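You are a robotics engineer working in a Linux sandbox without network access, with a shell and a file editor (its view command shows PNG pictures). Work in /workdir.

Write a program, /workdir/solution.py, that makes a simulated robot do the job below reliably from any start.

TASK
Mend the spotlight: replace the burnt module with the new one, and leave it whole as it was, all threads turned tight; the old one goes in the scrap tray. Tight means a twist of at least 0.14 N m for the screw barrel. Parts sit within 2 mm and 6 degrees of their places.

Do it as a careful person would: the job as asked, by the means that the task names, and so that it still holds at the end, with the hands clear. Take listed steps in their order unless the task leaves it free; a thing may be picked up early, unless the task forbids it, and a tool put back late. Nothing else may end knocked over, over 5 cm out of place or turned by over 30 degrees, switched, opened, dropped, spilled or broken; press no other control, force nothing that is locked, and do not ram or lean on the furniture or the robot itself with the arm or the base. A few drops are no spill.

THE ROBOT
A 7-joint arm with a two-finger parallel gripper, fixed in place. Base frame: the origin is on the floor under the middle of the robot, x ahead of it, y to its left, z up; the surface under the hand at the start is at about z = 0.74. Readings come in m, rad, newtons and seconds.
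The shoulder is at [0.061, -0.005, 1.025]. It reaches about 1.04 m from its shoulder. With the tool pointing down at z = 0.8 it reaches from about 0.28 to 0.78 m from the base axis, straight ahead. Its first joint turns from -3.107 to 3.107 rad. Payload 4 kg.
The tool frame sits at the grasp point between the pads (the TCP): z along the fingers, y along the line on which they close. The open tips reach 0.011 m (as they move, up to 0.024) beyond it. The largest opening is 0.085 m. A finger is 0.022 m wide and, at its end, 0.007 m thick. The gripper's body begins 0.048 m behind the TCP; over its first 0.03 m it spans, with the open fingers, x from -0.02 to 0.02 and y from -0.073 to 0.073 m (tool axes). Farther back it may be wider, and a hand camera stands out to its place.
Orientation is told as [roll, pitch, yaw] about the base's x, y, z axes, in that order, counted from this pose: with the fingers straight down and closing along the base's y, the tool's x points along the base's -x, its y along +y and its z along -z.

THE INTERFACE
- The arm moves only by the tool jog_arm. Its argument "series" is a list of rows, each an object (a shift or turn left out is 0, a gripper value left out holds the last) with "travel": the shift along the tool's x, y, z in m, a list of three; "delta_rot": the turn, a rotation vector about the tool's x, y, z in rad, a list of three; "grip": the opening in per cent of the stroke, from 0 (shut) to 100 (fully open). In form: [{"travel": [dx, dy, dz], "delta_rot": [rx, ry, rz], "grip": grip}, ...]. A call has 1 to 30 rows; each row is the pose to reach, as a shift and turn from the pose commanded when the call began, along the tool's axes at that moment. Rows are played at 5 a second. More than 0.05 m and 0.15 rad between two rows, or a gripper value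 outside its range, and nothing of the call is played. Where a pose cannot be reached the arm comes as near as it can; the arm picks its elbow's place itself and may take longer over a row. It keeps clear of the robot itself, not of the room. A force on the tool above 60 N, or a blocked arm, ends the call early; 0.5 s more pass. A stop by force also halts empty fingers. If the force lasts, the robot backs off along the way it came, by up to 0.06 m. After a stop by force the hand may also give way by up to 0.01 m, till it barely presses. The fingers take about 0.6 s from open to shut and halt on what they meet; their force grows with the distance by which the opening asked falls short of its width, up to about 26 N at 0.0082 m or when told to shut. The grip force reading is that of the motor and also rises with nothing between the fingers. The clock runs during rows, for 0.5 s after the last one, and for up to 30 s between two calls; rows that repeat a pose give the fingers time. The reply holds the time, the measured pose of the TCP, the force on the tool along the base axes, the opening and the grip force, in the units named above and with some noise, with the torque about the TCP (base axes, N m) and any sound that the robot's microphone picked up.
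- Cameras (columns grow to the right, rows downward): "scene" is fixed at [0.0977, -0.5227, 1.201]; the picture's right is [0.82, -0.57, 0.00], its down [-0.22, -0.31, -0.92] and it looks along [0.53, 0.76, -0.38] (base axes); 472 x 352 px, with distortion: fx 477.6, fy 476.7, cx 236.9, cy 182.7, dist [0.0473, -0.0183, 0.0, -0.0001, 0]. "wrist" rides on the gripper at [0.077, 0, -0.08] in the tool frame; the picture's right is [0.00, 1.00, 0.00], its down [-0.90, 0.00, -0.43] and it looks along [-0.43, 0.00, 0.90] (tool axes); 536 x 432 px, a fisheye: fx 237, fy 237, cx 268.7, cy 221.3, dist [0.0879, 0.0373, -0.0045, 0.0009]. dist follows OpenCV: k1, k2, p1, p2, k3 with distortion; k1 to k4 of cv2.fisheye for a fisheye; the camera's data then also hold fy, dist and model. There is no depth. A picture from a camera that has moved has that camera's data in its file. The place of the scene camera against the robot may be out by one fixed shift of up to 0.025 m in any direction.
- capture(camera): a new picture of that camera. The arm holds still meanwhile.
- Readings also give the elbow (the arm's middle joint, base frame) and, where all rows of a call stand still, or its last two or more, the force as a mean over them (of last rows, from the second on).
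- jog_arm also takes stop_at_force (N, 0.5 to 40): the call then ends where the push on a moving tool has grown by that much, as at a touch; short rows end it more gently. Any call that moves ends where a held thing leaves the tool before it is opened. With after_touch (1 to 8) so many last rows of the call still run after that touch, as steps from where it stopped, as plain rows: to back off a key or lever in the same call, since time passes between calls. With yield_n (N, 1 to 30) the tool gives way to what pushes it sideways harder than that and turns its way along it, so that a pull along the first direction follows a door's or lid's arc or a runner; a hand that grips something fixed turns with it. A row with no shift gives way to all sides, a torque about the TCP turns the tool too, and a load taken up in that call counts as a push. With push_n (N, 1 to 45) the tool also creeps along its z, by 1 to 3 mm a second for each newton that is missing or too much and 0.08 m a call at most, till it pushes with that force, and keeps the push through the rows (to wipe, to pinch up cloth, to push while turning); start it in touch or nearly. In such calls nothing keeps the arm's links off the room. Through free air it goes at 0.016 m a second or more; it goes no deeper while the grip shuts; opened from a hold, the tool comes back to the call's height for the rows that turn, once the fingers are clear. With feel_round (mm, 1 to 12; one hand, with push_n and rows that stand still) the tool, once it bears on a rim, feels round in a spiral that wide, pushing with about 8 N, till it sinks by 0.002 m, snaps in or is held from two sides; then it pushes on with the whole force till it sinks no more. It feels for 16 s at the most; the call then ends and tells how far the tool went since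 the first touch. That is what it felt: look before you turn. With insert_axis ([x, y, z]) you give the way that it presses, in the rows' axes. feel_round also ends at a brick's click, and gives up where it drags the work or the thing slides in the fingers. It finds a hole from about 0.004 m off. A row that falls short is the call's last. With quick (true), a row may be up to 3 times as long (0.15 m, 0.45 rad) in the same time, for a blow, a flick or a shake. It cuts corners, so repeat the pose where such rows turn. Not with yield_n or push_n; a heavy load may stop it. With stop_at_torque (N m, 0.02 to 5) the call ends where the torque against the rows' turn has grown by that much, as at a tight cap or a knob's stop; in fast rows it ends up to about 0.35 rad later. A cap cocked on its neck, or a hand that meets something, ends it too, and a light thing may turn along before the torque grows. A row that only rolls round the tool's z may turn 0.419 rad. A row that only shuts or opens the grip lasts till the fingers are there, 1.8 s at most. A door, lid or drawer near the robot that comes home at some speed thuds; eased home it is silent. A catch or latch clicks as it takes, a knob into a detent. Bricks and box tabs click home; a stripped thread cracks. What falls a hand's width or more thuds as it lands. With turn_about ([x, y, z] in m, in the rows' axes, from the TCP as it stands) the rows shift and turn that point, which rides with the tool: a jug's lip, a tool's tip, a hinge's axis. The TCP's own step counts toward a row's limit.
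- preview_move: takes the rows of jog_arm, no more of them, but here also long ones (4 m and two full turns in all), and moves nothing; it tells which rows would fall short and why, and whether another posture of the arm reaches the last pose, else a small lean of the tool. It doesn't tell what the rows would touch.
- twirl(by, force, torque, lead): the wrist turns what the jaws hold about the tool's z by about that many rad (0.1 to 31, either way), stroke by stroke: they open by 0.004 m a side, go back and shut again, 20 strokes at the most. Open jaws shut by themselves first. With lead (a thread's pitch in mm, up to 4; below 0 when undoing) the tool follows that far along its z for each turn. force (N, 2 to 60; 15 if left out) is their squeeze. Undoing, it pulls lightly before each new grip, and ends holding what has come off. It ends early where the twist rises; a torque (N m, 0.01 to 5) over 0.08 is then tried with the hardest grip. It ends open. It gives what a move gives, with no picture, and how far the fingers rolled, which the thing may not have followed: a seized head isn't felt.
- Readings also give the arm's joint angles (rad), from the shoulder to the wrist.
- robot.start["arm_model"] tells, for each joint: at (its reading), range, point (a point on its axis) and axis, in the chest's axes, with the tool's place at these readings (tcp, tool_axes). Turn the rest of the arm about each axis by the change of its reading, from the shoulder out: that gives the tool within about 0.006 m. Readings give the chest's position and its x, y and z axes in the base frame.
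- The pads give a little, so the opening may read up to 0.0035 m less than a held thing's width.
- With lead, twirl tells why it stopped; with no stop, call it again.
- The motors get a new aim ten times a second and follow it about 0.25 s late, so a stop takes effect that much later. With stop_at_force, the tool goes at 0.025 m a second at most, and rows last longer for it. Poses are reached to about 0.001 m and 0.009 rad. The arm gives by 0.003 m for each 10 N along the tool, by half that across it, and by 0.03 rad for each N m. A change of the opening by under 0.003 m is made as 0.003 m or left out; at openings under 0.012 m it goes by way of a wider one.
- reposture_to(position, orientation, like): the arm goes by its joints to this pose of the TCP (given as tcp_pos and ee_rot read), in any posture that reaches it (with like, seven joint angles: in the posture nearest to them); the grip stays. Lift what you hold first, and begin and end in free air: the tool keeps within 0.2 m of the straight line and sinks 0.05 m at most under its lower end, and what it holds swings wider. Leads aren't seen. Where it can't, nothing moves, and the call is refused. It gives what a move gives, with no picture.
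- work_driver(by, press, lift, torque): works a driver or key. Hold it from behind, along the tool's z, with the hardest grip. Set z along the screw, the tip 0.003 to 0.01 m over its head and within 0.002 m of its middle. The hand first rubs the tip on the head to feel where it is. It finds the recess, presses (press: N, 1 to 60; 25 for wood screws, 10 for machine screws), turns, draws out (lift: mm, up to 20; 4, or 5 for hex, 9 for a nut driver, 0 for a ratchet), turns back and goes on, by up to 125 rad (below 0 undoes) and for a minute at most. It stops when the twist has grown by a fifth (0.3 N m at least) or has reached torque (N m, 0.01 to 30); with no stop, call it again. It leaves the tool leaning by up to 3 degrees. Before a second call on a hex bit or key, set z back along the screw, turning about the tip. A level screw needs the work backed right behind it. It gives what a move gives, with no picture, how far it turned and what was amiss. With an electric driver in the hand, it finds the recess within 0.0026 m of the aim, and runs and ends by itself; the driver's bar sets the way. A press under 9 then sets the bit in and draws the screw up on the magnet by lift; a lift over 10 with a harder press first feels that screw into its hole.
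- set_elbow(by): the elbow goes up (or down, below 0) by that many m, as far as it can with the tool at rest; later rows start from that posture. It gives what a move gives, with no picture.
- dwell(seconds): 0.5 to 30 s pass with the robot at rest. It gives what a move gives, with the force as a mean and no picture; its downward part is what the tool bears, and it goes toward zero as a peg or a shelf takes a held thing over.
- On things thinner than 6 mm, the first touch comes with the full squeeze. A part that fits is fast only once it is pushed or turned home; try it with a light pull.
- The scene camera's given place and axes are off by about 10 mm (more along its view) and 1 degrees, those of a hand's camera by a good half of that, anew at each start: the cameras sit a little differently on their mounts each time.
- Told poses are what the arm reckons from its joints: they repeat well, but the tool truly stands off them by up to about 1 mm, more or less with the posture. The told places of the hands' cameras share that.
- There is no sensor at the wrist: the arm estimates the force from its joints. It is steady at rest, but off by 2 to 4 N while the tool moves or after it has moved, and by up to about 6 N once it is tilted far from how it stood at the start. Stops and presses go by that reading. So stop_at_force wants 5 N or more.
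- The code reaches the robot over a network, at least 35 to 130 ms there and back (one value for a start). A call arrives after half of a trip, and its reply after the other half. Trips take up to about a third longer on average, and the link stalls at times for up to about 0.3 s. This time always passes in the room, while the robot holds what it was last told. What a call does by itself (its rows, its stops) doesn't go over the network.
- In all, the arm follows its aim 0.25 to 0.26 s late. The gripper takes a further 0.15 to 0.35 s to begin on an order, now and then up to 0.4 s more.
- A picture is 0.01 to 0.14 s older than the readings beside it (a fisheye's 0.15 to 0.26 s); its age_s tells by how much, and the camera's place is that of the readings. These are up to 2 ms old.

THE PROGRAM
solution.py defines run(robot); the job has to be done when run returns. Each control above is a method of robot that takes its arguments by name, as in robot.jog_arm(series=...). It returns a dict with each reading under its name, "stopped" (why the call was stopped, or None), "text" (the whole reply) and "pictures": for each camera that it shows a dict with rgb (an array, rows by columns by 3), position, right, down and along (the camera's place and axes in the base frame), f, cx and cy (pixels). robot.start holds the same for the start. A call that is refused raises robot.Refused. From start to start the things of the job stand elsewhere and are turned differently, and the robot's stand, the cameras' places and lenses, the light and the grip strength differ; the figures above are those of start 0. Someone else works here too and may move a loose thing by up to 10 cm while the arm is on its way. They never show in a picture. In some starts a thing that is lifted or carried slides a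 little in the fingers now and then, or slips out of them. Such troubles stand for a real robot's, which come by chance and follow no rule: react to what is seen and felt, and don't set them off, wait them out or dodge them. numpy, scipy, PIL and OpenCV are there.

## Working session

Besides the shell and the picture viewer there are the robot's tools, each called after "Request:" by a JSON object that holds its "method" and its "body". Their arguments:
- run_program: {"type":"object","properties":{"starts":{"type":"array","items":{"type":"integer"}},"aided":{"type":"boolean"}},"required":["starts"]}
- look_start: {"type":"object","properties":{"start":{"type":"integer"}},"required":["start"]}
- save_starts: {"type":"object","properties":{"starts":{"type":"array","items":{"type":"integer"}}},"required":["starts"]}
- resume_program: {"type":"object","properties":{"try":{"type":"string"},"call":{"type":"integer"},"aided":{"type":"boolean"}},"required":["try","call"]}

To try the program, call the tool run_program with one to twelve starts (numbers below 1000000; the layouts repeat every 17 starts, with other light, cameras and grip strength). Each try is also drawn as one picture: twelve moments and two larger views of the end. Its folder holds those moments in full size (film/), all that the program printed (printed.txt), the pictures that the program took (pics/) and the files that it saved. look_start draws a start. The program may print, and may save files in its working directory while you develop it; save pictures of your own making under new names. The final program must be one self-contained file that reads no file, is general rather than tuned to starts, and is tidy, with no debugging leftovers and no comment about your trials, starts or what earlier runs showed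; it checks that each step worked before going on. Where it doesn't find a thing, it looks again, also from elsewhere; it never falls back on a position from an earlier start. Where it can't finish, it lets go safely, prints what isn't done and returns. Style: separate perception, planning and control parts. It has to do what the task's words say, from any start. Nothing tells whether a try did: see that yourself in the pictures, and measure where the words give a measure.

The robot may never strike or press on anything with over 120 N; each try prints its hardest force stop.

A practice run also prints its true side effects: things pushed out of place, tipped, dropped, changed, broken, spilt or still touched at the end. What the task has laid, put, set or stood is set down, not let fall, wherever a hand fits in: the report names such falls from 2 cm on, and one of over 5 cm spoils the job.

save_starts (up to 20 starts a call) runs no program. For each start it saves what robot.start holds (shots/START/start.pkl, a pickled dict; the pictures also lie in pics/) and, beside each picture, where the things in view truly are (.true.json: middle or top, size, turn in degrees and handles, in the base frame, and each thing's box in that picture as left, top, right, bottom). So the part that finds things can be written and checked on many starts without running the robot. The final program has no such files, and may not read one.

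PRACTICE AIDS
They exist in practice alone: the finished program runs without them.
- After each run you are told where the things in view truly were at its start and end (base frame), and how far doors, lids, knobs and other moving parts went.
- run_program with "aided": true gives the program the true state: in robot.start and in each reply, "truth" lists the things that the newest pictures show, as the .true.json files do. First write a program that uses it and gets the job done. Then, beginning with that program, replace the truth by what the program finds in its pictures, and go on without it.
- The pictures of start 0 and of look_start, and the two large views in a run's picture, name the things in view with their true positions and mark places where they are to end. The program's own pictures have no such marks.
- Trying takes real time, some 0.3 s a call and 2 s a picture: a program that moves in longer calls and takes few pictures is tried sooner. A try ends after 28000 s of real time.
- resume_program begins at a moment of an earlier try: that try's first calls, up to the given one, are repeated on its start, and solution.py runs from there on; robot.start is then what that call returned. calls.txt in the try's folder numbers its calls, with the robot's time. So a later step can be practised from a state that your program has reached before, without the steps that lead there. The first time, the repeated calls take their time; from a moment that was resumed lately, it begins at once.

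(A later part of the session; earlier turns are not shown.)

Request:
{"method": "run_program", "body": {"starts": [7,8,14,13], "aided": true}}

```text
start 7: the program ran to its end; ended at 6 s after 1 calls; force stops 0; side effects: none; picture: runs/014_start7/film.png
truly, at the start (base frame, m): module middle [0.652, 0.43, 0.759], turned -90.0 degrees; frosted lens middle [0.692, 0.23, 0.852], turned -90.0 degrees; screw barrel middle [0.692, 0.23, 0.829], turned -90.0 degrees; scrap tray top [0.66, 0.014, 0.744], turned -69.0 degrees; scrap tray middle [0.66, 0.014, 0.755], turned -69.0 degrees; bulb body middle [0.652, -0.262, 0.78], turned 0.0 degrees; spotlight body middle [0.692, 0.23, 0.784], turned -90.0 degrees
truly, at the end (base frame, m): module middle [0.652, 0.43, 0.759], turned -90.0 degrees; frosted lens middle [0.692, 0.23, 0.852], turned -90.0 degrees; screw barrel middle [0.692, 0.23, 0.829], turned -90.0 degrees; scrap tray top [0.66, 0.014, 0.744], turned -69.0 degrees; scrap tray middle [0.66, 0.014, 0.755], turned -69.0 degrees; spotlight body middle [0.692, 0.23, 0.784], turned -90.0 degrees
5.8 [0.4801, 0.1003, 1.0804] [0.0, 0.002, -1.568] [0.23, 0.288, 0.002, 1.405, -0.002, 1.447, 1.344]

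start 8: the program ran to its end; ended at 6 s after 1 calls; force stops 0; side effects: none; picture: runs/014_start8/film.png
truly, at the start (base frame, m): module middle [0.602, 0.331, 0.759], turned -89.0 degrees; frosted lens middle [0.642, 0.13, 0.852], turned -90.0 degrees; screw barrel middle [0.642, 0.13, 0.829], turned -90.0 degrees; scrap tray top [0.753, -0.116, 0.744], turned -91.0 degrees; spotlight body middle [0.642, 0.13, 0.784], turned -90.0 degrees; scrap tray middle [0.753, -0.116, 0.755], turned -91.0 degrees; bulb body middle [0.602, -0.362, 0.78], turned 0.0 degrees
truly, at the end (base frame, m): module middle [0.602, 0.331, 0.759], turned -89.0 degrees; frosted lens middle [0.642, 0.13, 0.852], turned -90.0 degrees; screw barrel middle [0.642, 0.13, 0.829], turned -90.0 degrees; scrap tray top [0.753, -0.116, 0.744], turned -91.0 degrees; spotlight body middle [0.642, 0.13, 0.784], turned -90.0 degrees
5.7 [0.48, 0.1, 1.0797] [0.002, -0.003, -1.573] [0.218, 0.29, -0.023, 1.407, 0.01, 1.447, 1.328]

start 14: the program ran to its end; ended at 11 s after 1 calls; force stops 0; side effects: none; picture: runs/014_start14/film.png
truly, at the start (base frame, m): module middle [0.702, 0.28, 0.759], turned -90.0 degrees; frosted lens middle [0.742, 0.08, 0.852], turned -90.0 degrees; screw barrel middle [0.742, 0.08, 0.829], turned -90.0 degrees; scrap tray top [0.734, -0.188, 0.744], turned -82.0 degrees
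truly, at the end (base frame, m): module middle [0.702, 0.28, 0.759], turned -90.0 degrees; frosted lens middle [0.742, 0.08, 0.852], turned -90.0 degrees; screw barrel middle [0.742, 0.08, 0.829], turned -90.0 degrees; scrap tray top [0.734, -0.188, 0.744], turned -82.0 degrees; spotlight body middle [0.742, 0.08, 0.784], turned -90.0 degrees
11.3 [0.4797, 0.1, 1.0803] [-0.002, -0.004, -1.574] [0.211, 0.29, -0.031, 1.403, 0.012, 1.45, 1.325]

start 13: the program ran to its end; ended at 4 s after 1 calls; force stops 0; side effects: none; picture: runs/014_start13/film.png
truly, at the start (base frame, m): module middle [0.652, 0.38, 0.759], turned -90.0 degrees; frosted lens middle [0.692, 0.18, 0.852], turned -90.0 degrees; screw barrel middle [0.692, 0.18, 0.829], turned -90.0 degrees; scrap tray top [0.749, -0.014, 0.744], turned -85.0 degrees; spotlight body middle [0.692, 0.18, 0.784], turned -90.0 degrees; scrap tray middle [0.749, -0.014, 0.755], turned -85.0 degrees
truly, at the end (base frame, m): module middle [0.652, 0.38, 0.759], turned -90.0 degrees; frosted lens middle [0.692, 0.18, 0.852], turned -90.0 degrees; screw barrel middle [0.692, 0.18, 0.829], turned -90.0 degrees; scrap tray top [0.749, -0.014, 0.744], turned -85.0 degrees; spotlight body middle [0.692, 0.18, 0.784], turned -90.0 degrees; scrap tray middle [0.749, -0.014, 0.755], turned -85.0 degrees
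4.4 [0.48, 0.1001, 1.0803] [0.0, 0.0, -1.567] [0.201, 0.29, -0.044, 1.403, 0.012, 1.449, 1.332]
```

```bash
cd /workdir; cat > dev/e4.py <<'E'
import numpy as np, cv2, pickle
from scipy.spatial.transform import Rotation as Rot
np.set_printoptions(precision=4,suppress=True,linewidth=200)
R0=np.diag([-1.,1.,-1.])
def rot_of(e): return Rot.from_euler('xyz',e).as_matrix()@R0
def down(yaw=0,pitch=0,roll=0): return rot_of([roll,pitch,yaw])
SH=np.array([0.06,0,1.025]); Y=-np.pi/2
def tip(w): return 0.011+np.sqrt(0.0575**2-(w/2-0.0055)**2)-0.044
def stretch(p,R): return np.linalg.norm(np.array(p)-0.3095*R[:,2]-SH)
def inreach(p,R,lim=0.724):
    p=np.array(p,float); d=SH-p; d[2]=0; d/=np.linalg.norm(d)
    while stretch(p,R)>lim: p=p+0.001*d
    return p
F=open('log.txt','w')
def log(*a): print(*a,file=F,flush=True)
class Arm:
    held=None
    def __init__(s,robot): s.r=robot; s.last=robot.start; s.sync()
    def sync(s): s.cp=s.p.copy(); s.cR=s.R.copy()
    @property
    def p(s): return np.array(s.last['tcp_pos'])
    @property
    def R(s): return rot_of(s.last['ee_rot'])
    def call(s,name,**k):
        r=s.last=getattr(s.r,name)(**k)
        if r.get('heard') or (r['stopped'] and 'as much as was asked' not in r['stopped']) or 'out of reach' in r['text']: log('  !!',r['time'],r.get('heard'),r['stopped'],r['tcp_pos'],r['gripper_width'],[l for l in r['text'].split('\n') if 'reach' in l])
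        return r
    def rows(s,poses,**k):
        ser=[]
        for p,R,g in poses:
            row={'travel':(s.cR.T@(np.array(p)-s.cp)).tolist(),'delta_rot':Rot.from_matrix(s.cR.T@R).as_rotvec().tolist()}
            if g is not None: row['grip']=float(g)
            ser.append(row)
        s.call('jog_arm',series=ser,**k)
        if s.last['stopped'] or 'out of reach' in s.last['text']: s.sync(); ok=False
        else: s.cp=np.array(poses[-1][0],float); s.cR=poses[-1][1]; ok=True
        if s.held and (s.last['gripper_width']<W[s.held]-0.005 or 'left the tool' in (s.last['stopped'] or '')): raise Lost()
        return ok
    def go(s,p=None,R=None,g=None,step=0.035,rstep=0.14,hold=0,**k):
        p=s.cp if p is None else np.array(p,float); R=s.cR if R is None else R
        p=inreach(p,R)
        rv=Rot.from_matrix(s.cR.T@R).as_rotvec()
        n=max(1,int(np.ceil(max(np.linalg.norm(p-s.cp)/step,np.linalg.norm(rv)/rstep))))
        poses=[(s.cp+(p-s.cp)*i/n,s.cR@Rot.from_rotvec(rv*i/n).as_matrix(),g) for i in range(1,n+1)]
        poses+=[poses[-1]]*hold
        for i in range(0,len(poses),22):
            if not s.rows(poses[i:i+22],**k): return
        if hold>=2 and np.linalg.norm(s.p-s.cp)<0.004:
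            s.cp=s.cp+0.25*(s.p-s.cp); s.cR=s.cR@Rot.from_rotvec(0.25*Rot.from_matrix(s.cR.T@s.R).as_rotvec()).as_matrix()
LOG=[]; K={}
class Lost(Exception): pass
H={'screw barrel':0.066,'frosted lens':0.013,'reflector cup':0.031,'module clamp':0.009,'burnt module':0.003,'module':0.003}
W={'screw barrel':0.058,'frosted lens':0.047,'reflector cup':0.046,'module clamp':0.03,'burnt module':0.028,'module':0.028}
def shot(a,tag,cam='wrist'):
    r=a.r.capture(camera=cam); t=r['truth']; T={x['name']:x for x in (t['things'] if isinstance(t,dict) else t)}; pic=r['pictures'][cam]
    n=len(LOG); cv2.imwrite(f'p{n:03d}.png',pic['rgb'][:,:,::-1])
    LOG.append({'tag':tag,'truth':T,'cam':{k:v for k,v in pic.items() if k!='rgb'},'last':{k:v for k,v in a.last.items() if k not in('pictures','truth')},'cmd':(a.cp,a.cR)})
    pickle.dump(LOG,open('log.pkl','wb'))
    for k,t in T.items():
        p=np.array(t.get('centre',t.get('top')))
        if k in K and k!=a.held and 'bulb' not in k and np.linalg.norm(p[:2]-K[k]['p'][:2])>0.004: log('!! MOVED',k,K[k]['p'],p,t['yaw'],t.get('tilt'),tag,a.last['time'])
        K[k]=dict(t,p=p)
    if a.held in T:
        t=T[a.held]; v=a.R.T@(np.array(t['centre'])-a.p)*1000
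        if not tag.endswith('shut') and (np.linalg.norm(v-a.v)>1.8 or abs(t['tilt']-a.tilt)>1): log('!! SLID',tag,v-a.v,t['tilt'],a.last['time'])
        a.v=v; a.tilt=t['tilt']
        log('    ',n,tag,'inhand',v.round(1),'tilt',t['tilt'],'w',a.last['gripper_width'],'ff',a.last['finger_force'])
    return T
def at(a,c,z,yaw,off=0,lean=0,**k):
    a.go([c[0]+off*np.cos(yaw),c[1]+off*np.sin(yaw),z],down(yaw,lean),**k)
def up(a): a.go([a.cp[0],a.cp[1],max(a.cp[2],0.9)])
def pick(a,name,depth,lift=0.03,pre=None):
    w=W[name]; yaw=Y
    for i in range(3):
        c=K[name]['p']; top=K[name]['foot_top_z'][1]; z=max(top-depth,0.741)+tip(w)
        if w<0.04: yaw=np.radians((K[name]['yaw']+190)%180-190)
        if i==0:
            up(a); at(a,c,max(0.9,top+0.04),yaw,0.06,g=100); at(a,c,top+0.04,yaw,0.06,hold=2); shot(a,name+':above')
        elif i==1:
            at(a,c,top+0.035,yaw,hold=2); shot(a,name+':hover')
    lean=0
    while stretch([c[0],c[1],z+lift],down(yaw,lean))>0.72 and lean<0.3 and name=='module': lean+=0.01
    c=c-down(yaw,lean)[:,2]*0.02*[1,1,0]; a.lean=lean
    at(a,c,z+0.02,yaw,lean=lean,g=(w+0.014)/0.085*100,hold=2)
    at(a,c,z,yaw,lean=lean,step=0.01,hold=1); a.go(g=0); a.held=name; shot(a,name+':shut')
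    if pre: pre(c,z,yaw)
    at(a,c,z+0.012,yaw,lean=lean,step=0.003); at(a,c,z+lift,yaw,lean=lean,step=0.01,hold=2); shot(a,name+':lifted')
def put(a,c,foot,h=0.012,push=0):
    name=a.held; w=W[name]; yaw=Y; lean=a.lean
    up(a)
    t=shot(a,name+':high')[name]; z=foot+a.p[2]-(t['centre'][2]-H[name]/2)
    a.go([a.cp[0],a.cp[1],max(a.cp[2],z+h+0.005)])
    at(a,c(),a.cp[2],yaw,0.06,lean); at(a,c(),z+h+0.012+0.03*(name=='burnt module'),yaw,0.06,lean,hold=2); shot(a,name+':seat')
    at(a,c(),a.cp[2],yaw,lean=lean)
    at(a,c(),z+h,yaw,lean=lean,hold=2); T=shot(a,name+':over')
    t=T[name]; z=foot+a.p[2]-(t['centre'][2]-H[name]/2); off=np.array(t['centre'][:2])-a.p[:2]
    c=np.array(c()[:2])-off*(np.abs(off)>0.0012)
    if h>0.02: at(a,c,z+0.012,yaw,lean=lean,step=0.005,stop_at_force=8)
    at(a,c,z-0.004,yaw,lean=lean,step=0.0015,stop_at_force=6); log('   dz',a.p[2]-z)
    if push: 
        at(a,c,z-push,yaw,lean=lean,step=0.002,hold=2); log('push',a.last['force']); at(a,c,a.p[2],yaw,lean=lean,step=0.004)
    shot(a,name+':down'); a.held=None
    a.go(g=(w+0.014)/0.085*100); at(a,c,foot+H[name]+0.035,yaw,lean=lean,step=0.015,hold=2,); T=shot(a,name+':left'); log('  left',T.get(name))
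def run(robot):
    a=Arm(robot)
    try: job(a)
    except Lost:
        n=a.held; a.held=None; a.go(hold=4); shot(a,n+':lost'); shot(a,n+':lost','scene'); log('!! LOST',K[n]); print('LOST',n)
def job(a):
    shot(a,'start'); shot(a,'start','scene')
    a.call('reposture_to',position=[0.55,0.05,1.08],orientation=[0,0,Y],like=[0.1,0.4,0,1.3,0,1.45,1.47]); a.sync(); a.go(hold=2); shot(a,'survey')
    c=K['screw barrel']['p'].copy(); m=K['module']['p'].copy()
    for q,top,tag in ((m,0.761,'calm'),(c,0.862,'calb')):
        for yaw,pitch,off,side,h in ((Y,0,0,0,0.14),(Y,0,0,0,0.035),(Y,0,0.07,-0.04,0.04),(Y,-0.5,0,0,0.04),(-0.3,0,0.0,0,0.035),(-0.3,-0.4,0.04,0,0.08),(-2,0,0.05,0,0.1),(-3.4,0,0,0,0.035),(-4.6,0,0,0,0.035),(-3.1,0,0.07,0,0.08),(Y,0,0,0,0.15)):
            a.go([q[0]+off*np.cos(yaw)+side,q[1]+off*np.sin(yaw),top+h],down(yaw,pitch),hold=2); shot(a,tag)
    def unscrew(c,z,yaw):
        for i in range(7):
            a.go(g=82)
            a.rows([([c[0],c[1],z+0.00075*min(i,6)],down(Y),None)])
            a.rows([(a.cp,down(Y-np.pi*k/8),None) for k in range(1,9)]); a.go(g=0)
            a.rows([(a.cp+[0,0,0.00075*k/22],down(Y-np.pi+np.pi*k/22),None) for k in range(1,23)])
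    def twist(c,z,yaw):
        for d in (-0.05,0.05,-0.08,0.08):
            at(a,c,z,yaw+d,rstep=0.02,hold=1); h=a.last.get('heard'); log('   twist',d,h)
            if h: break
        at(a,c,z,yaw,rstep=0.03)
    P=[c+d for d in ([-0.15,0,0],[-0.15,0.115,0],[-0.15,0.23,0],[-0.17,0.33,0])]
    pick(a,'screw barrel',0.04,0.072,unscrew); put(a,lambda:P[0],0.74)
    pick(a,'frosted lens',0.008); put(a,lambda:P[1],0.74)
    pick(a,'reflector cup',0.012); put(a,lambda:P[2],0.74)
    pick(a,'module clamp',0.008,pre=twist); put(a,lambda:P[3],0.74)
    pick(a,'burnt module',0.005); put(a,lambda:K['scrap tray']['p'],0.746)
    b=lambda: (c if np.abs(K['spotlight body']['p']-c)[:2].max()<0.0015 else K['spotlight body']['p'])
    pick(a,'module',0.006); put(a,b,0.813)
    pick(a,'module clamp',0.0075); put(a,b,0.816,push=0.014)
    pick(a,'reflector cup',0.012); put(a,b,0.818)
    pick(a,'frosted lens',0.008); put(a,b,0.845)
    pick(a,'screw barrel',0.04); put(a,b,0.8005,h=0.064)
E
cp dev/e4.py solution.py
```

```text
(no output)
```

Request:
{"method": "run_program", "body": {"starts": [1,5,6,7,8,9,10,11,12,13,14,15], "aided": true}}

```text
start 1: the program ran to its end; ended at 362 s after 291 calls; force stops 0; side effects: none; picture: runs/015_start1/film.png
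truly, at the start (base frame, m): module middle [0.702, 0.23, 0.759], turned -90.0 degrees; frosted lens middle [0.742, 0.03, 0.852], turned -90.0 degrees; screw barrel middle [0.742, 0.03, 0.829], turned -90.0 degrees; scrap tray top [0.641, -0.239, 0.744], turned -128.0 degrees
truly, at the end (base frame, m): module middle [0.742, 0.029, 0.814], turned -90.0 degrees; reflector cup middle [0.587, 0.274, 0.755], turned -80.0 degrees; frosted lens middle [0.594, 0.146, 0.746], turned -90.0 degrees; module clamp middle [0.742, 0.03, 0.821], turned -90.0 degrees; screw barrel middle [0.593, 0.03, 0.773], turned 91.0 degrees; burnt module middle [0.642, -0.239, 0.745], turned -90.0 degrees; scrap tray top [0.642, -0.239, 0.744], turned -128.0 degrees; spotlight body middle [0.742, 0.03, 0.784], turned -90.0 degrees
LOST reflector cup

start 5: the program ran to its end; ended at 372 s after 291 calls; force stops 0; side effects: none; picture: runs/015_start5/film.png
truly, at the start (base frame, m): module middle [0.602, 0.38, 0.759], turned -90.0 degrees; frosted lens middle [0.642, 0.18, 0.852], turned -90.0 degrees; screw barrel middle [0.642, 0.18, 0.829], turned -90.0 degrees; scrap tray top [0.607, -0.08, 0.744], turned -124.0 degrees; spotlight body middle [0.642, 0.18, 0.784], turned -90.0 degrees; scrap tray middle [0.607, -0.08, 0.755], turned -124.0 degrees
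truly, at the end (base frame, m): module middle [0.642, 0.181, 0.814], turned -90.0 degrees; reflector cup middle [0.486, 0.422, 0.755], turned -69.0 degrees; frosted lens middle [0.491, 0.294, 0.746], turned -90.0 degrees; module clamp middle [0.642, 0.181, 0.821], turned -90.0 degrees; screw barrel middle [0.491, 0.18, 0.773], turned 92.0 degrees; burnt module middle [0.607, -0.08, 0.745], turned -90.0 degrees; scrap tray top [0.607, -0.08, 0.744], turned -124.0 degrees; spotlight body middle [0.642, 0.181, 0.784], turned -91.0 degrees
LOST reflector cup

start 6: the program ran to its end; ended at 357 s after 291 calls; force stops 0; side effects: none; picture: runs/015_start6/film.png
truly, at the start (base frame, m): module middle [0.602, 0.38, 0.759], turned -90.0 degrees; frosted lens middle [0.642, 0.18, 0.852], turned -90.0 degrees; screw barrel middle [0.642, 0.18, 0.829], turned -90.0 degrees; scrap tray top [0.65, 0.024, 0.744], turned -91.0 degrees; spotlight body middle [0.642, 0.18, 0.784], turned -90.0 degrees
truly, at the end (base frame, m): module middle [0.642, 0.18, 0.814], turned -89.0 degrees; reflector cup middle [0.507, 0.435, 0.756], turned -9.0 degrees; frosted lens middle [0.493, 0.296, 0.746], turned -89.0 degrees; module clamp middle [0.642, 0.18, 0.821], turned -90.0 degrees; screw barrel middle [0.492, 0.181, 0.773], turned 91.0 degrees; burnt module middle [0.65, 0.024, 0.745], turned -90.0 degrees; scrap tray top [0.65, 0.024, 0.744], turned -91.0 degrees; spotlight body middle [0.642, 0.18, 0.784], turned -91.0 degrees; scrap tray middle [0.65, 0.024, 0.755], turned -91.0 degrees
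LOST reflector cup

start 7: the program ran to its end; ended at 368 s after 291 calls; force stops 0; side effects: none; picture: runs/015_start7/film.png
truly, at the start (base frame, m): module middle [0.652, 0.43, 0.759], turned -90.0 degrees; frosted lens middle [0.692, 0.23, 0.852], turned -90.0 degrees; screw barrel middle [0.692, 0.23, 0.829], turned -90.0 degrees; scrap tray top [0.66, 0.014, 0.744], turned -69.0 degrees; scrap tray middle [0.66, 0.014, 0.755], turned -69.0 degrees; bulb body middle [0.652, -0.262, 0.78], turned 0.0 degrees; spotlight body middle [0.692, 0.23, 0.784], turned -90.0 degrees
truly, at the end (base frame, m): module middle [0.693, 0.23, 0.814], turned -90.0 degrees; reflector cup middle [0.541, 0.472, 0.755], turned -68.0 degrees; frosted lens middle [0.543, 0.346, 0.746], turned -89.0 degrees; module clamp middle [0.692, 0.23, 0.821], turned -90.0 degrees; screw barrel middle [0.543, 0.231, 0.773], turned 91.0 degrees; burnt module middle [0.661, 0.014, 0.745], turned -90.0 degrees; scrap tray top [0.66, 0.014, 0.744], turned -69.0 degrees; spotlight body middle [0.692, 0.23, 0.784], turned -90.0 degrees; leaflet middle [0.901, 0.344, 0.873], turned -78.0 degrees
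LOST reflector cup

start 8: the program ran to its end; ended at 460 s after 359 calls; force stops 0; side effects: none; picture: runs/015_start8/film.png
truly, at the start (base frame, m): module middle [0.602, 0.331, 0.759], turned -89.0 degrees; frosted lens middle [0.642, 0.13, 0.852], turned -90.0 degrees; screw barrel middle [0.642, 0.13, 0.829], turned -90.0 degrees; scrap tray top [0.753, -0.116, 0.744], turned -91.0 degrees; spotlight body middle [0.642, 0.13, 0.784], turned -90.0 degrees; scrap tray middle [0.753, -0.116, 0.755], turned -91.0 degrees; bulb body middle [0.602, -0.362, 0.78], turned 0.0 degrees
truly, at the end (base frame, m): frosted lens middle [0.643, 0.13, 0.852], turned -90.0 degrees; screw barrel middle [0.643, 0.13, 0.834], turned 92.0 degrees; burnt module middle [0.746, -0.116, 0.745], turned -90.0 degrees; scrap tray top [0.746, -0.115, 0.744], turned -91.0 degrees; spotlight body middle [0.643, 0.13, 0.784], turned -90.0 degrees; leaflet middle [0.855, 0.206, 0.873], turned -101.0 degrees; scrap tray middle [0.746, -0.115, 0.755], turned -91.0 degrees

start 9: the program ran to its end; ended at 374 s after 291 calls; force stops 0; side effects: none; picture: runs/015_start9/film.png
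truly, at the start (base frame, m): module middle [0.652, 0.28, 0.759], turned -90.0 degrees; frosted lens middle [0.692, 0.08, 0.852], turned -90.0 degrees; screw barrel middle [0.692, 0.08, 0.829], turned -90.0 degrees; scrap tray top [0.7, -0.128, 0.744], turned -128.0 degrees
truly, at the end (base frame, m): reflector cup middle [0.546, 0.324, 0.755], turned -63.0 degrees; frosted lens middle [0.543, 0.195, 0.746], turned -90.0 degrees; module clamp middle [0.692, 0.08, 0.821], turned -90.0 degrees; screw barrel middle [0.542, 0.08, 0.773], turned 91.0 degrees; burnt module middle [0.701, -0.128, 0.745], turned -90.0 degrees; scrap tray top [0.7, -0.128, 0.744], turned -128.0 degrees; spotlight body middle [0.692, 0.08, 0.784], turned -91.0 degrees
LOST reflector cup

start 10: the program ran to its end; ended at 187 s after 125 calls; force stops 0; side effects: none; picture: runs/015_start10/film.png
truly, at the start (base frame, m): module middle [0.552, 0.38, 0.759], turned -90.0 degrees; frosted lens middle [0.592, 0.18, 0.852], turned -90.0 degrees; screw barrel middle [0.592, 0.18, 0.829], turned -90.0 degrees; scrap tray top [0.552, -0.05, 0.744], turned -63.0 degrees; spotlight body middle [0.592, 0.18, 0.784], turned -90.0 degrees
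truly, at the end (base frame, m): reflector cup middle [0.294, 0.15, 0.756], turned 87.0 degrees; frosted lens middle [0.513, 0.147, 0.746], turned 19.0 degrees; module clamp middle [0.592, 0.181, 0.822], turned -91.0 degrees; screw barrel middle [0.442, 0.185, 0.773], turned 89.0 degrees; burnt module middle [0.592, 0.181, 0.814], turned -93.0 degrees; scrap tray top [0.552, -0.05, 0.744], turned -63.0 degrees; spotlight body middle [0.592, 0.18, 0.784], turned -91.0 degrees; scrap tray middle [0.552, -0.05, 0.755], turned -63.0 degrees; leaflet middle [0.805, 0.17, 0.873], turned -87.0 degrees
LOST frosted lens

start 11: the program ran to its end; ended at 368 s after 291 calls; force stops 0; side effects: none; picture: runs/015_start11/film.png
truly, at the start (base frame, m): module middle [0.602, 0.38, 0.759], turned -90.0 degrees; frosted lens middle [0.642, 0.18, 0.852], turned -90.0 degrees; screw barrel middle [0.642, 0.18, 0.829], turned -90.0 degrees; scrap tray top [0.654, -0.079, 0.744], turned -98.0 degrees; spotlight body middle [0.642, 0.18, 0.784], turned -90.0 degrees
truly, at the end (base frame, m): module middle [0.643, 0.181, 0.814], turned -90.0 degrees; reflector cup middle [0.49, 0.426, 0.755], turned -72.0 degrees; frosted lens middle [0.492, 0.295, 0.746], turned -89.0 degrees; module clamp middle [0.642, 0.18, 0.821], turned -90.0 degrees; screw barrel middle [0.492, 0.18, 0.773], turned 91.0 degrees; burnt module middle [0.655, -0.078, 0.745], turned -90.0 degrees; scrap tray top [0.654, -0.079, 0.744], turned -98.0 degrees; spotlight body middle [0.642, 0.18, 0.784], turned -91.0 degrees
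LOST reflector cup

start 12: the program ran to its end; ended at 361 s after 291 calls; force stops 0; side effects: none; picture: runs/015_start12/film.png
truly, at the start (base frame, m): module middle [0.602, 0.33, 0.759], turned -90.0 degrees; frosted lens middle [0.642, 0.13, 0.852], turned -90.0 degrees; screw barrel middle [0.642, 0.13, 0.829], turned -90.0 degrees; scrap tray top [0.665, -0.04, 0.744], turned -100.0 degrees; spotlight body middle [0.642, 0.13, 0.784], turned -90.0 degrees
truly, at the end (base frame, m): module middle [0.641, 0.13, 0.814], turned -90.0 degrees; reflector cup middle [0.506, 0.379, 0.756], turned -26.0 degrees; frosted lens middle [0.493, 0.245, 0.746], turned -89.0 degrees; module clamp middle [0.642, 0.13, 0.821], turned -90.0 degrees; screw barrel middle [0.492, 0.13, 0.773], turned 91.0 degrees; burnt module middle [0.665, -0.041, 0.745], turned -90.0 degrees; scrap tray top [0.665, -0.04, 0.744], turned -100.0 degrees; spotlight body middle [0.642, 0.13, 0.784], turned -90.0 degrees
LOST reflector cup

start 13: the program ran to its end; ended at 367 s after 291 calls; force stops 0; side effects: none; picture: runs/015_start13/film.png
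truly, at the start (base frame, m): module middle [0.652, 0.38, 0.759], turned -90.0 degrees; frosted lens middle [0.692, 0.18, 0.852], turned -90.0 degrees; screw barrel middle [0.692, 0.18, 0.829], turned -90.0 degrees; scrap tray top [0.749, -0.014, 0.744], turned -85.0 degrees; spotlight body middle [0.692, 0.18, 0.784], turned -90.0 degrees; scrap tray middle [0.749, -0.014, 0.755], turned -85.0 degrees
truly, at the end (base frame, m): module middle [0.692, 0.181, 0.814], turned -90.0 degrees; reflector cup middle [0.556, 0.435, 0.756], turned -9.0 degrees; frosted lens middle [0.542, 0.296, 0.746], turned -90.0 degrees; module clamp middle [0.692, 0.18, 0.821], turned -90.0 degrees; screw barrel middle [0.541, 0.18, 0.773], turned 91.0 degrees; burnt module middle [0.749, -0.014, 0.745], turned -90.0 degrees; scrap tray top [0.75, -0.014, 0.744], turned -85.0 degrees; spotlight body middle [0.692, 0.18, 0.784], turned -91.0 degrees; leaflet middle [0.977, 0.303, 0.873], turned -103.0 degrees
LOST reflector cup

start 14: the program ran to its end; ended at 385 s after 291 calls; force stops 0; side effects: none; picture: runs/015_start14/film.png
truly, at the start (base frame, m): module middle [0.702, 0.28, 0.759], turned -90.0 degrees; frosted lens middle [0.742, 0.08, 0.852], turned -90.0 degrees; screw barrel middle [0.742, 0.08, 0.829], turned -90.0 degrees; scrap tray top [0.734, -0.188, 0.744], turned -82.0 degrees
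truly, at the end (base frame, m): module middle [0.742, 0.08, 0.814], turned -90.0 degrees; reflector cup middle [0.591, 0.323, 0.755], turned -76.0 degrees; frosted lens middle [0.592, 0.195, 0.746], turned -90.0 degrees; module clamp middle [0.742, 0.08, 0.821], turned -90.0 degrees; screw barrel middle [0.592, 0.08, 0.773], turned 96.0 degrees; burnt module middle [0.735, -0.188, 0.745], turned -90.0 degrees; scrap tray top [0.734, -0.187, 0.744], turned -82.0 degrees; spotlight body middle [0.742, 0.08, 0.784], turned -90.0 degrees
LOST reflector cup

start 15: the program ran to its end; ended at 443 s after 359 calls; force stops 0; side effects: none; picture: runs/015_start15/film.png
truly, at the start (base frame, m): module middle [0.652, 0.43, 0.759], turned -90.0 degrees; frosted lens middle [0.692, 0.23, 0.852], turned -90.0 degrees; screw barrel middle [0.692, 0.23, 0.829], turned -90.0 degrees; scrap tray top [0.603, 0.049, 0.744], turned -111.0 degrees; scrap tray middle [0.603, 0.049, 0.755], turned -111.0 degrees; spotlight body middle [0.692, 0.23, 0.784], turned -90.0 degrees
truly, at the end (base frame, m): module middle [0.619, 0.235, 0.75], turned -126.0 degrees; frosted lens middle [0.693, 0.23, 0.847], turned -90.0 degrees; module clamp middle [0.614, 0.234, 0.744], turned -95.0 degrees; screw barrel middle [0.692, 0.23, 0.834], turned 91.0 degrees; burnt module middle [0.604, 0.049, 0.745], turned -90.0 degrees; scrap tray top [0.603, 0.049, 0.744], turned -111.0 degrees; spotlight body middle [0.692, 0.23, 0.784], turned -90.0 degrees; scrap tray middle [0.603, 0.049, 0.755], turned -111.0 degrees; leaflet middle [0.967, 0.167, 0.873], turned -97.0 degrees
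```

```bash
cd /workdir/runs; for d in 015*; do echo == $d; grep -e '!!' $d/log.txt | grep -v -e ' pop None' -e ' snap None' | cut -c1-220; done
```

```text
== 015_start1
!! MOVED reflector cup [0.593 0.261 0.756] [0.586 0.273 0.755] -106.0 57 module clamp:seat 247.6
  !! 360.6 None stopped in row 5: the held thing left the tool; the commanded pose is now the measured one [0.5847, 0.2735, 0.813] 0.0 []
!! LOST {'name': 'reflector cup', 'centre': [0.587, 0.274, 0.755], 'size': [0.046, 0.046, 0.031], 'yaw': -80.0, 'tilt': 58, 'foot_top_z': [0.72, 0.791], 'p': array([0.587, 0.274, 0.755])}
== 015_start10
!! SLID screw barrel:lifted [ 0.2861  0.8783 16.3008] 1 161.3
!! MOVED frosted lens [0.592 0.18  0.852] [0.518 0.146 0.746] 18.0 180 screw barrel:seat 166.0
!! MOVED module clamp [0.592 0.181 0.821] [0.586 0.18  0.824] -89.0 5 screw barrel:seat 166.0
!! MOVED burnt module [0.592 0.18  0.814] [0.586 0.181 0.817] -89.0 5 screw barrel:seat 166.0
!! SLID screw barrel:seat [ 2.0023 -0.5875 -0.4037] 5 166.0
!! MOVED module clamp [0.586 0.18  0.824] [0.591 0.181 0.822] -89.0 1 frosted lens:hover 179.3
!! MOVED burnt module [0.586 0.181 0.817] [0.591 0.181 0.815] -90.0 1 frosted lens:hover 179.3
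  !! 185.4 None stopped in row 5: the held thing left the tool; the commanded pose is now the measured one [0.5182, 0.1473, 0.7789] 0.0 []
!! MOVED frosted lens [0.518 0.146 0.746] [0.513 0.147 0.746] 19.0 180 frosted lens:lost 186.9
!! LOST {'name': 'frosted lens', 'centre': [0.513, 0.147, 0.746], 'size': [0.047, 0.047, 0.013], 'yaw': 19.0, 'tilt': 180, 'foot_top_z': [0.74, 0.753], 'p': array([0.513, 0.147, 0.746])}
== 015_start11
!! MOVED reflector cup [0.492 0.411 0.756] [0.486 0.424 0.756] -105.0 58 module clamp:seat 254.6
  !! 366.7 None stopped in row 5: the held thing left the tool; the commanded pose is now the measured one [0.4868, 0.4244, 0.8121] 0.0 []
!! LOST {'name': 'reflector cup', 'centre': [0.49, 0.426, 0.755], 'size': [0.046, 0.046, 0.031], 'yaw': -72.0, 'tilt': 58, 'foot_top_z': [0.724, 0.787], 'p': array([0.49 , 0.426, 0.755])}
== 015_start12
!! MOVED reflector cup [0.492 0.36  0.756] [0.49  0.374 0.756] -97.0 58 module clamp:seat 248.9
  !! 359.5 None stopped in row 5: the held thing left the tool; the commanded pose is now the measured one [0.4901, 0.374, 0.8088] 0.0 []
!! MOVED reflector cup [0.494 0.375 0.755] [0.506 0.379 0.756] -26.0 58 reflector cup:lost 361.1
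!! LOST {'name': 'reflector cup', 'centre': [0.506, 0.379, 0.756], 'size': [0.046, 0.046, 0.031], 'yaw': -26.0, 'tilt': 58, 'foot_top_z': [0.72, 0.792], 'p': array([0.506, 0.379, 0.756])}
== 015_start13
!! SLID reflector cup:high [-0.1005  0.3422 -4.3004] 0 217.8
!! MOVED reflector cup [0.543 0.41  0.756] [0.54  0.425 0.756] -96.0 58 module clamp:seat 253.8
  !! 365.2 None stopped in row 5: the held thing left the tool; the commanded pose is now the measured one [0.5399, 0.425, 0.8095] 0.0 []
!! MOVED reflector cup [0.543 0.427 0.755] [0.556 0.435 0.756] -9.0 58 reflector cup:lost 366.8
!! LOST {'name': 'reflector cup', 'centre': [0.556, 0.435, 0.756], 'size': [0.046, 0.046, 0.031], 'yaw': -9.0, 'tilt': 58, 'foot_top_z': [0.72, 0.791], 'p': array([0.556, 0.435, 0.756])}
== 015_start14
!! SLID screw barrel:seat [ 0.3991 -0.22    6.3055] 0 178.4
!! MOVED reflector cup [0.593 0.31  0.756] [0.588 0.321 0.756] -106.0 58 module clamp:seat 269.1
!! SLID module clamp:high [ 0.2159 -0.5134  3.2969] 0 353.3
  !! 383.0 None stopped in row 5: the held thing left the tool; the commanded pose is now the measured one [0.5881, 0.3212, 0.8111] 0.0 []
!! LOST {'name': 'reflector cup', 'centre': [0.591, 0.323, 0.755], 'size': [0.046, 0.046, 0.031], 'yaw': -76.0, 'tilt': 58, 'foot_top_z': [0.724, 0.787], 'p': array([0.591, 0.323, 0.755])}
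== 015_start15
!! MOVED reflector cup [0.542 0.461 0.756] [0.546 0.451 0.756] -89.0 0 module clamp:seat 260.1
!! SLID module clamp:down [ 0.7057  0.6413 -2.7988] 2 356.9
!! MOVED module [0.691 0.233 0.823] [0.682 0.234 0.815] -90.0 45 module clamp:left 359.3
!! MOVED module clamp [0.692 0.231 0.829] [0.676 0.231 0.818] -89.0 44 module clamp:left 359.3
!! MOVED module clamp [0.676 0.231 0.818] [0.616 0.234 0.744] -98.0 0 reflector cup:over 381.4
!! MOVED module [0.681 0.234 0.815] [0.619 0.235 0.75 ] -126.0 180 reflector cup:down 384.4
== 015_start5
!! MOVED reflector cup [0.491 0.409 0.756] [0.484 0.419 0.755] -113.0 58 module clamp:seat 257.1
!! SLID module clamp:seat [-0.3037 -0.7716  3.696 ] 2 257.1
!! LOST {'name': 'reflector cup', 'centre': [0.486, 0.422, 0.755], 'size': [0.046, 0.046, 0.031], 'yaw': -69.0, 'tilt': 58, 'foot_top_z': [0.72, 0.791], 'p': array([0.486, 0.422, 0.755])}
== 015_start6
!! MOVED reflector cup [0.491 0.411 0.756] [0.487 0.423 0.756] -100.0 55 module clamp:seat 248.3
  !! 355.4 None stopped in row 5: the held thing left the tool; the commanded pose is now the measured one [0.4877, 0.4242, 0.8088] 0.0 []
!! MOVED reflector cup [0.492 0.427 0.755] [0.507 0.435 0.756] -9.0 58 reflector cup:lost 357.0
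!! LOST {'name': 'reflector cup', 'centre': [0.507, 0.435, 0.756], 'size': [0.046, 0.046, 0.031], 'yaw': -9.0, 'tilt': 58, 'foot_top_z': [0.721, 0.79], 'p': array([0.507, 0.435, 0.756])}
== 015_start7
!! MOVED reflector cup [0.543 0.46  0.756] [0.538 0.469 0.756] -104.0 58 module clamp:seat 256.1
  !! 365.8 None stopped in row 5: the held thing left the tool; the commanded pose is now the measured one [0.5382, 0.4691, 0.8089] 0.0 []
!! LOST {'name': 'reflector cup', 'centre': [0.541, 0.472, 0.755], 'size': [0.046, 0.046, 0.031], 'yaw': -68.0, 'tilt': 58, 'foot_top_z': [0.724, 0.787], 'p': array([0.541, 0.472, 0.755])}
== 015_start8
!! MOVED reflector cup [0.493 0.357 0.757] [0.495 0.352 0.755] -85.0 0 module clamp:over 265.5
!! MOVED burnt module [ 0.752 -0.116  0.746] [ 0.746 -0.116  0.745] -90.0 0 burnt module:left 305.8
!! MOVED scrap tray [ 0.753 -0.115  0.755] [ 0.746 -0.115  0.755] -91.0 0 burnt module:left 305.8
== 015_start9
!! MOVED reflector cup [0.542 0.31  0.756] [0.542 0.321 0.756] -95.0 58 module clamp:seat 258.7
  !! 372.4 None stopped in row 5: the held thing left the tool; the commanded pose is now the measured one [0.5413, 0.3217, 0.8075] 0.0 []
!! LOST {'name': 'reflector cup', 'centre': [0.546, 0.324, 0.755], 'size': [0.046, 0.046, 0.031], 'yaw': -63.0, 'tilt': 58, 'foot_top_z': [0.724, 0.787], 'p': array([0.546, 0.324, 0.755])}
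```

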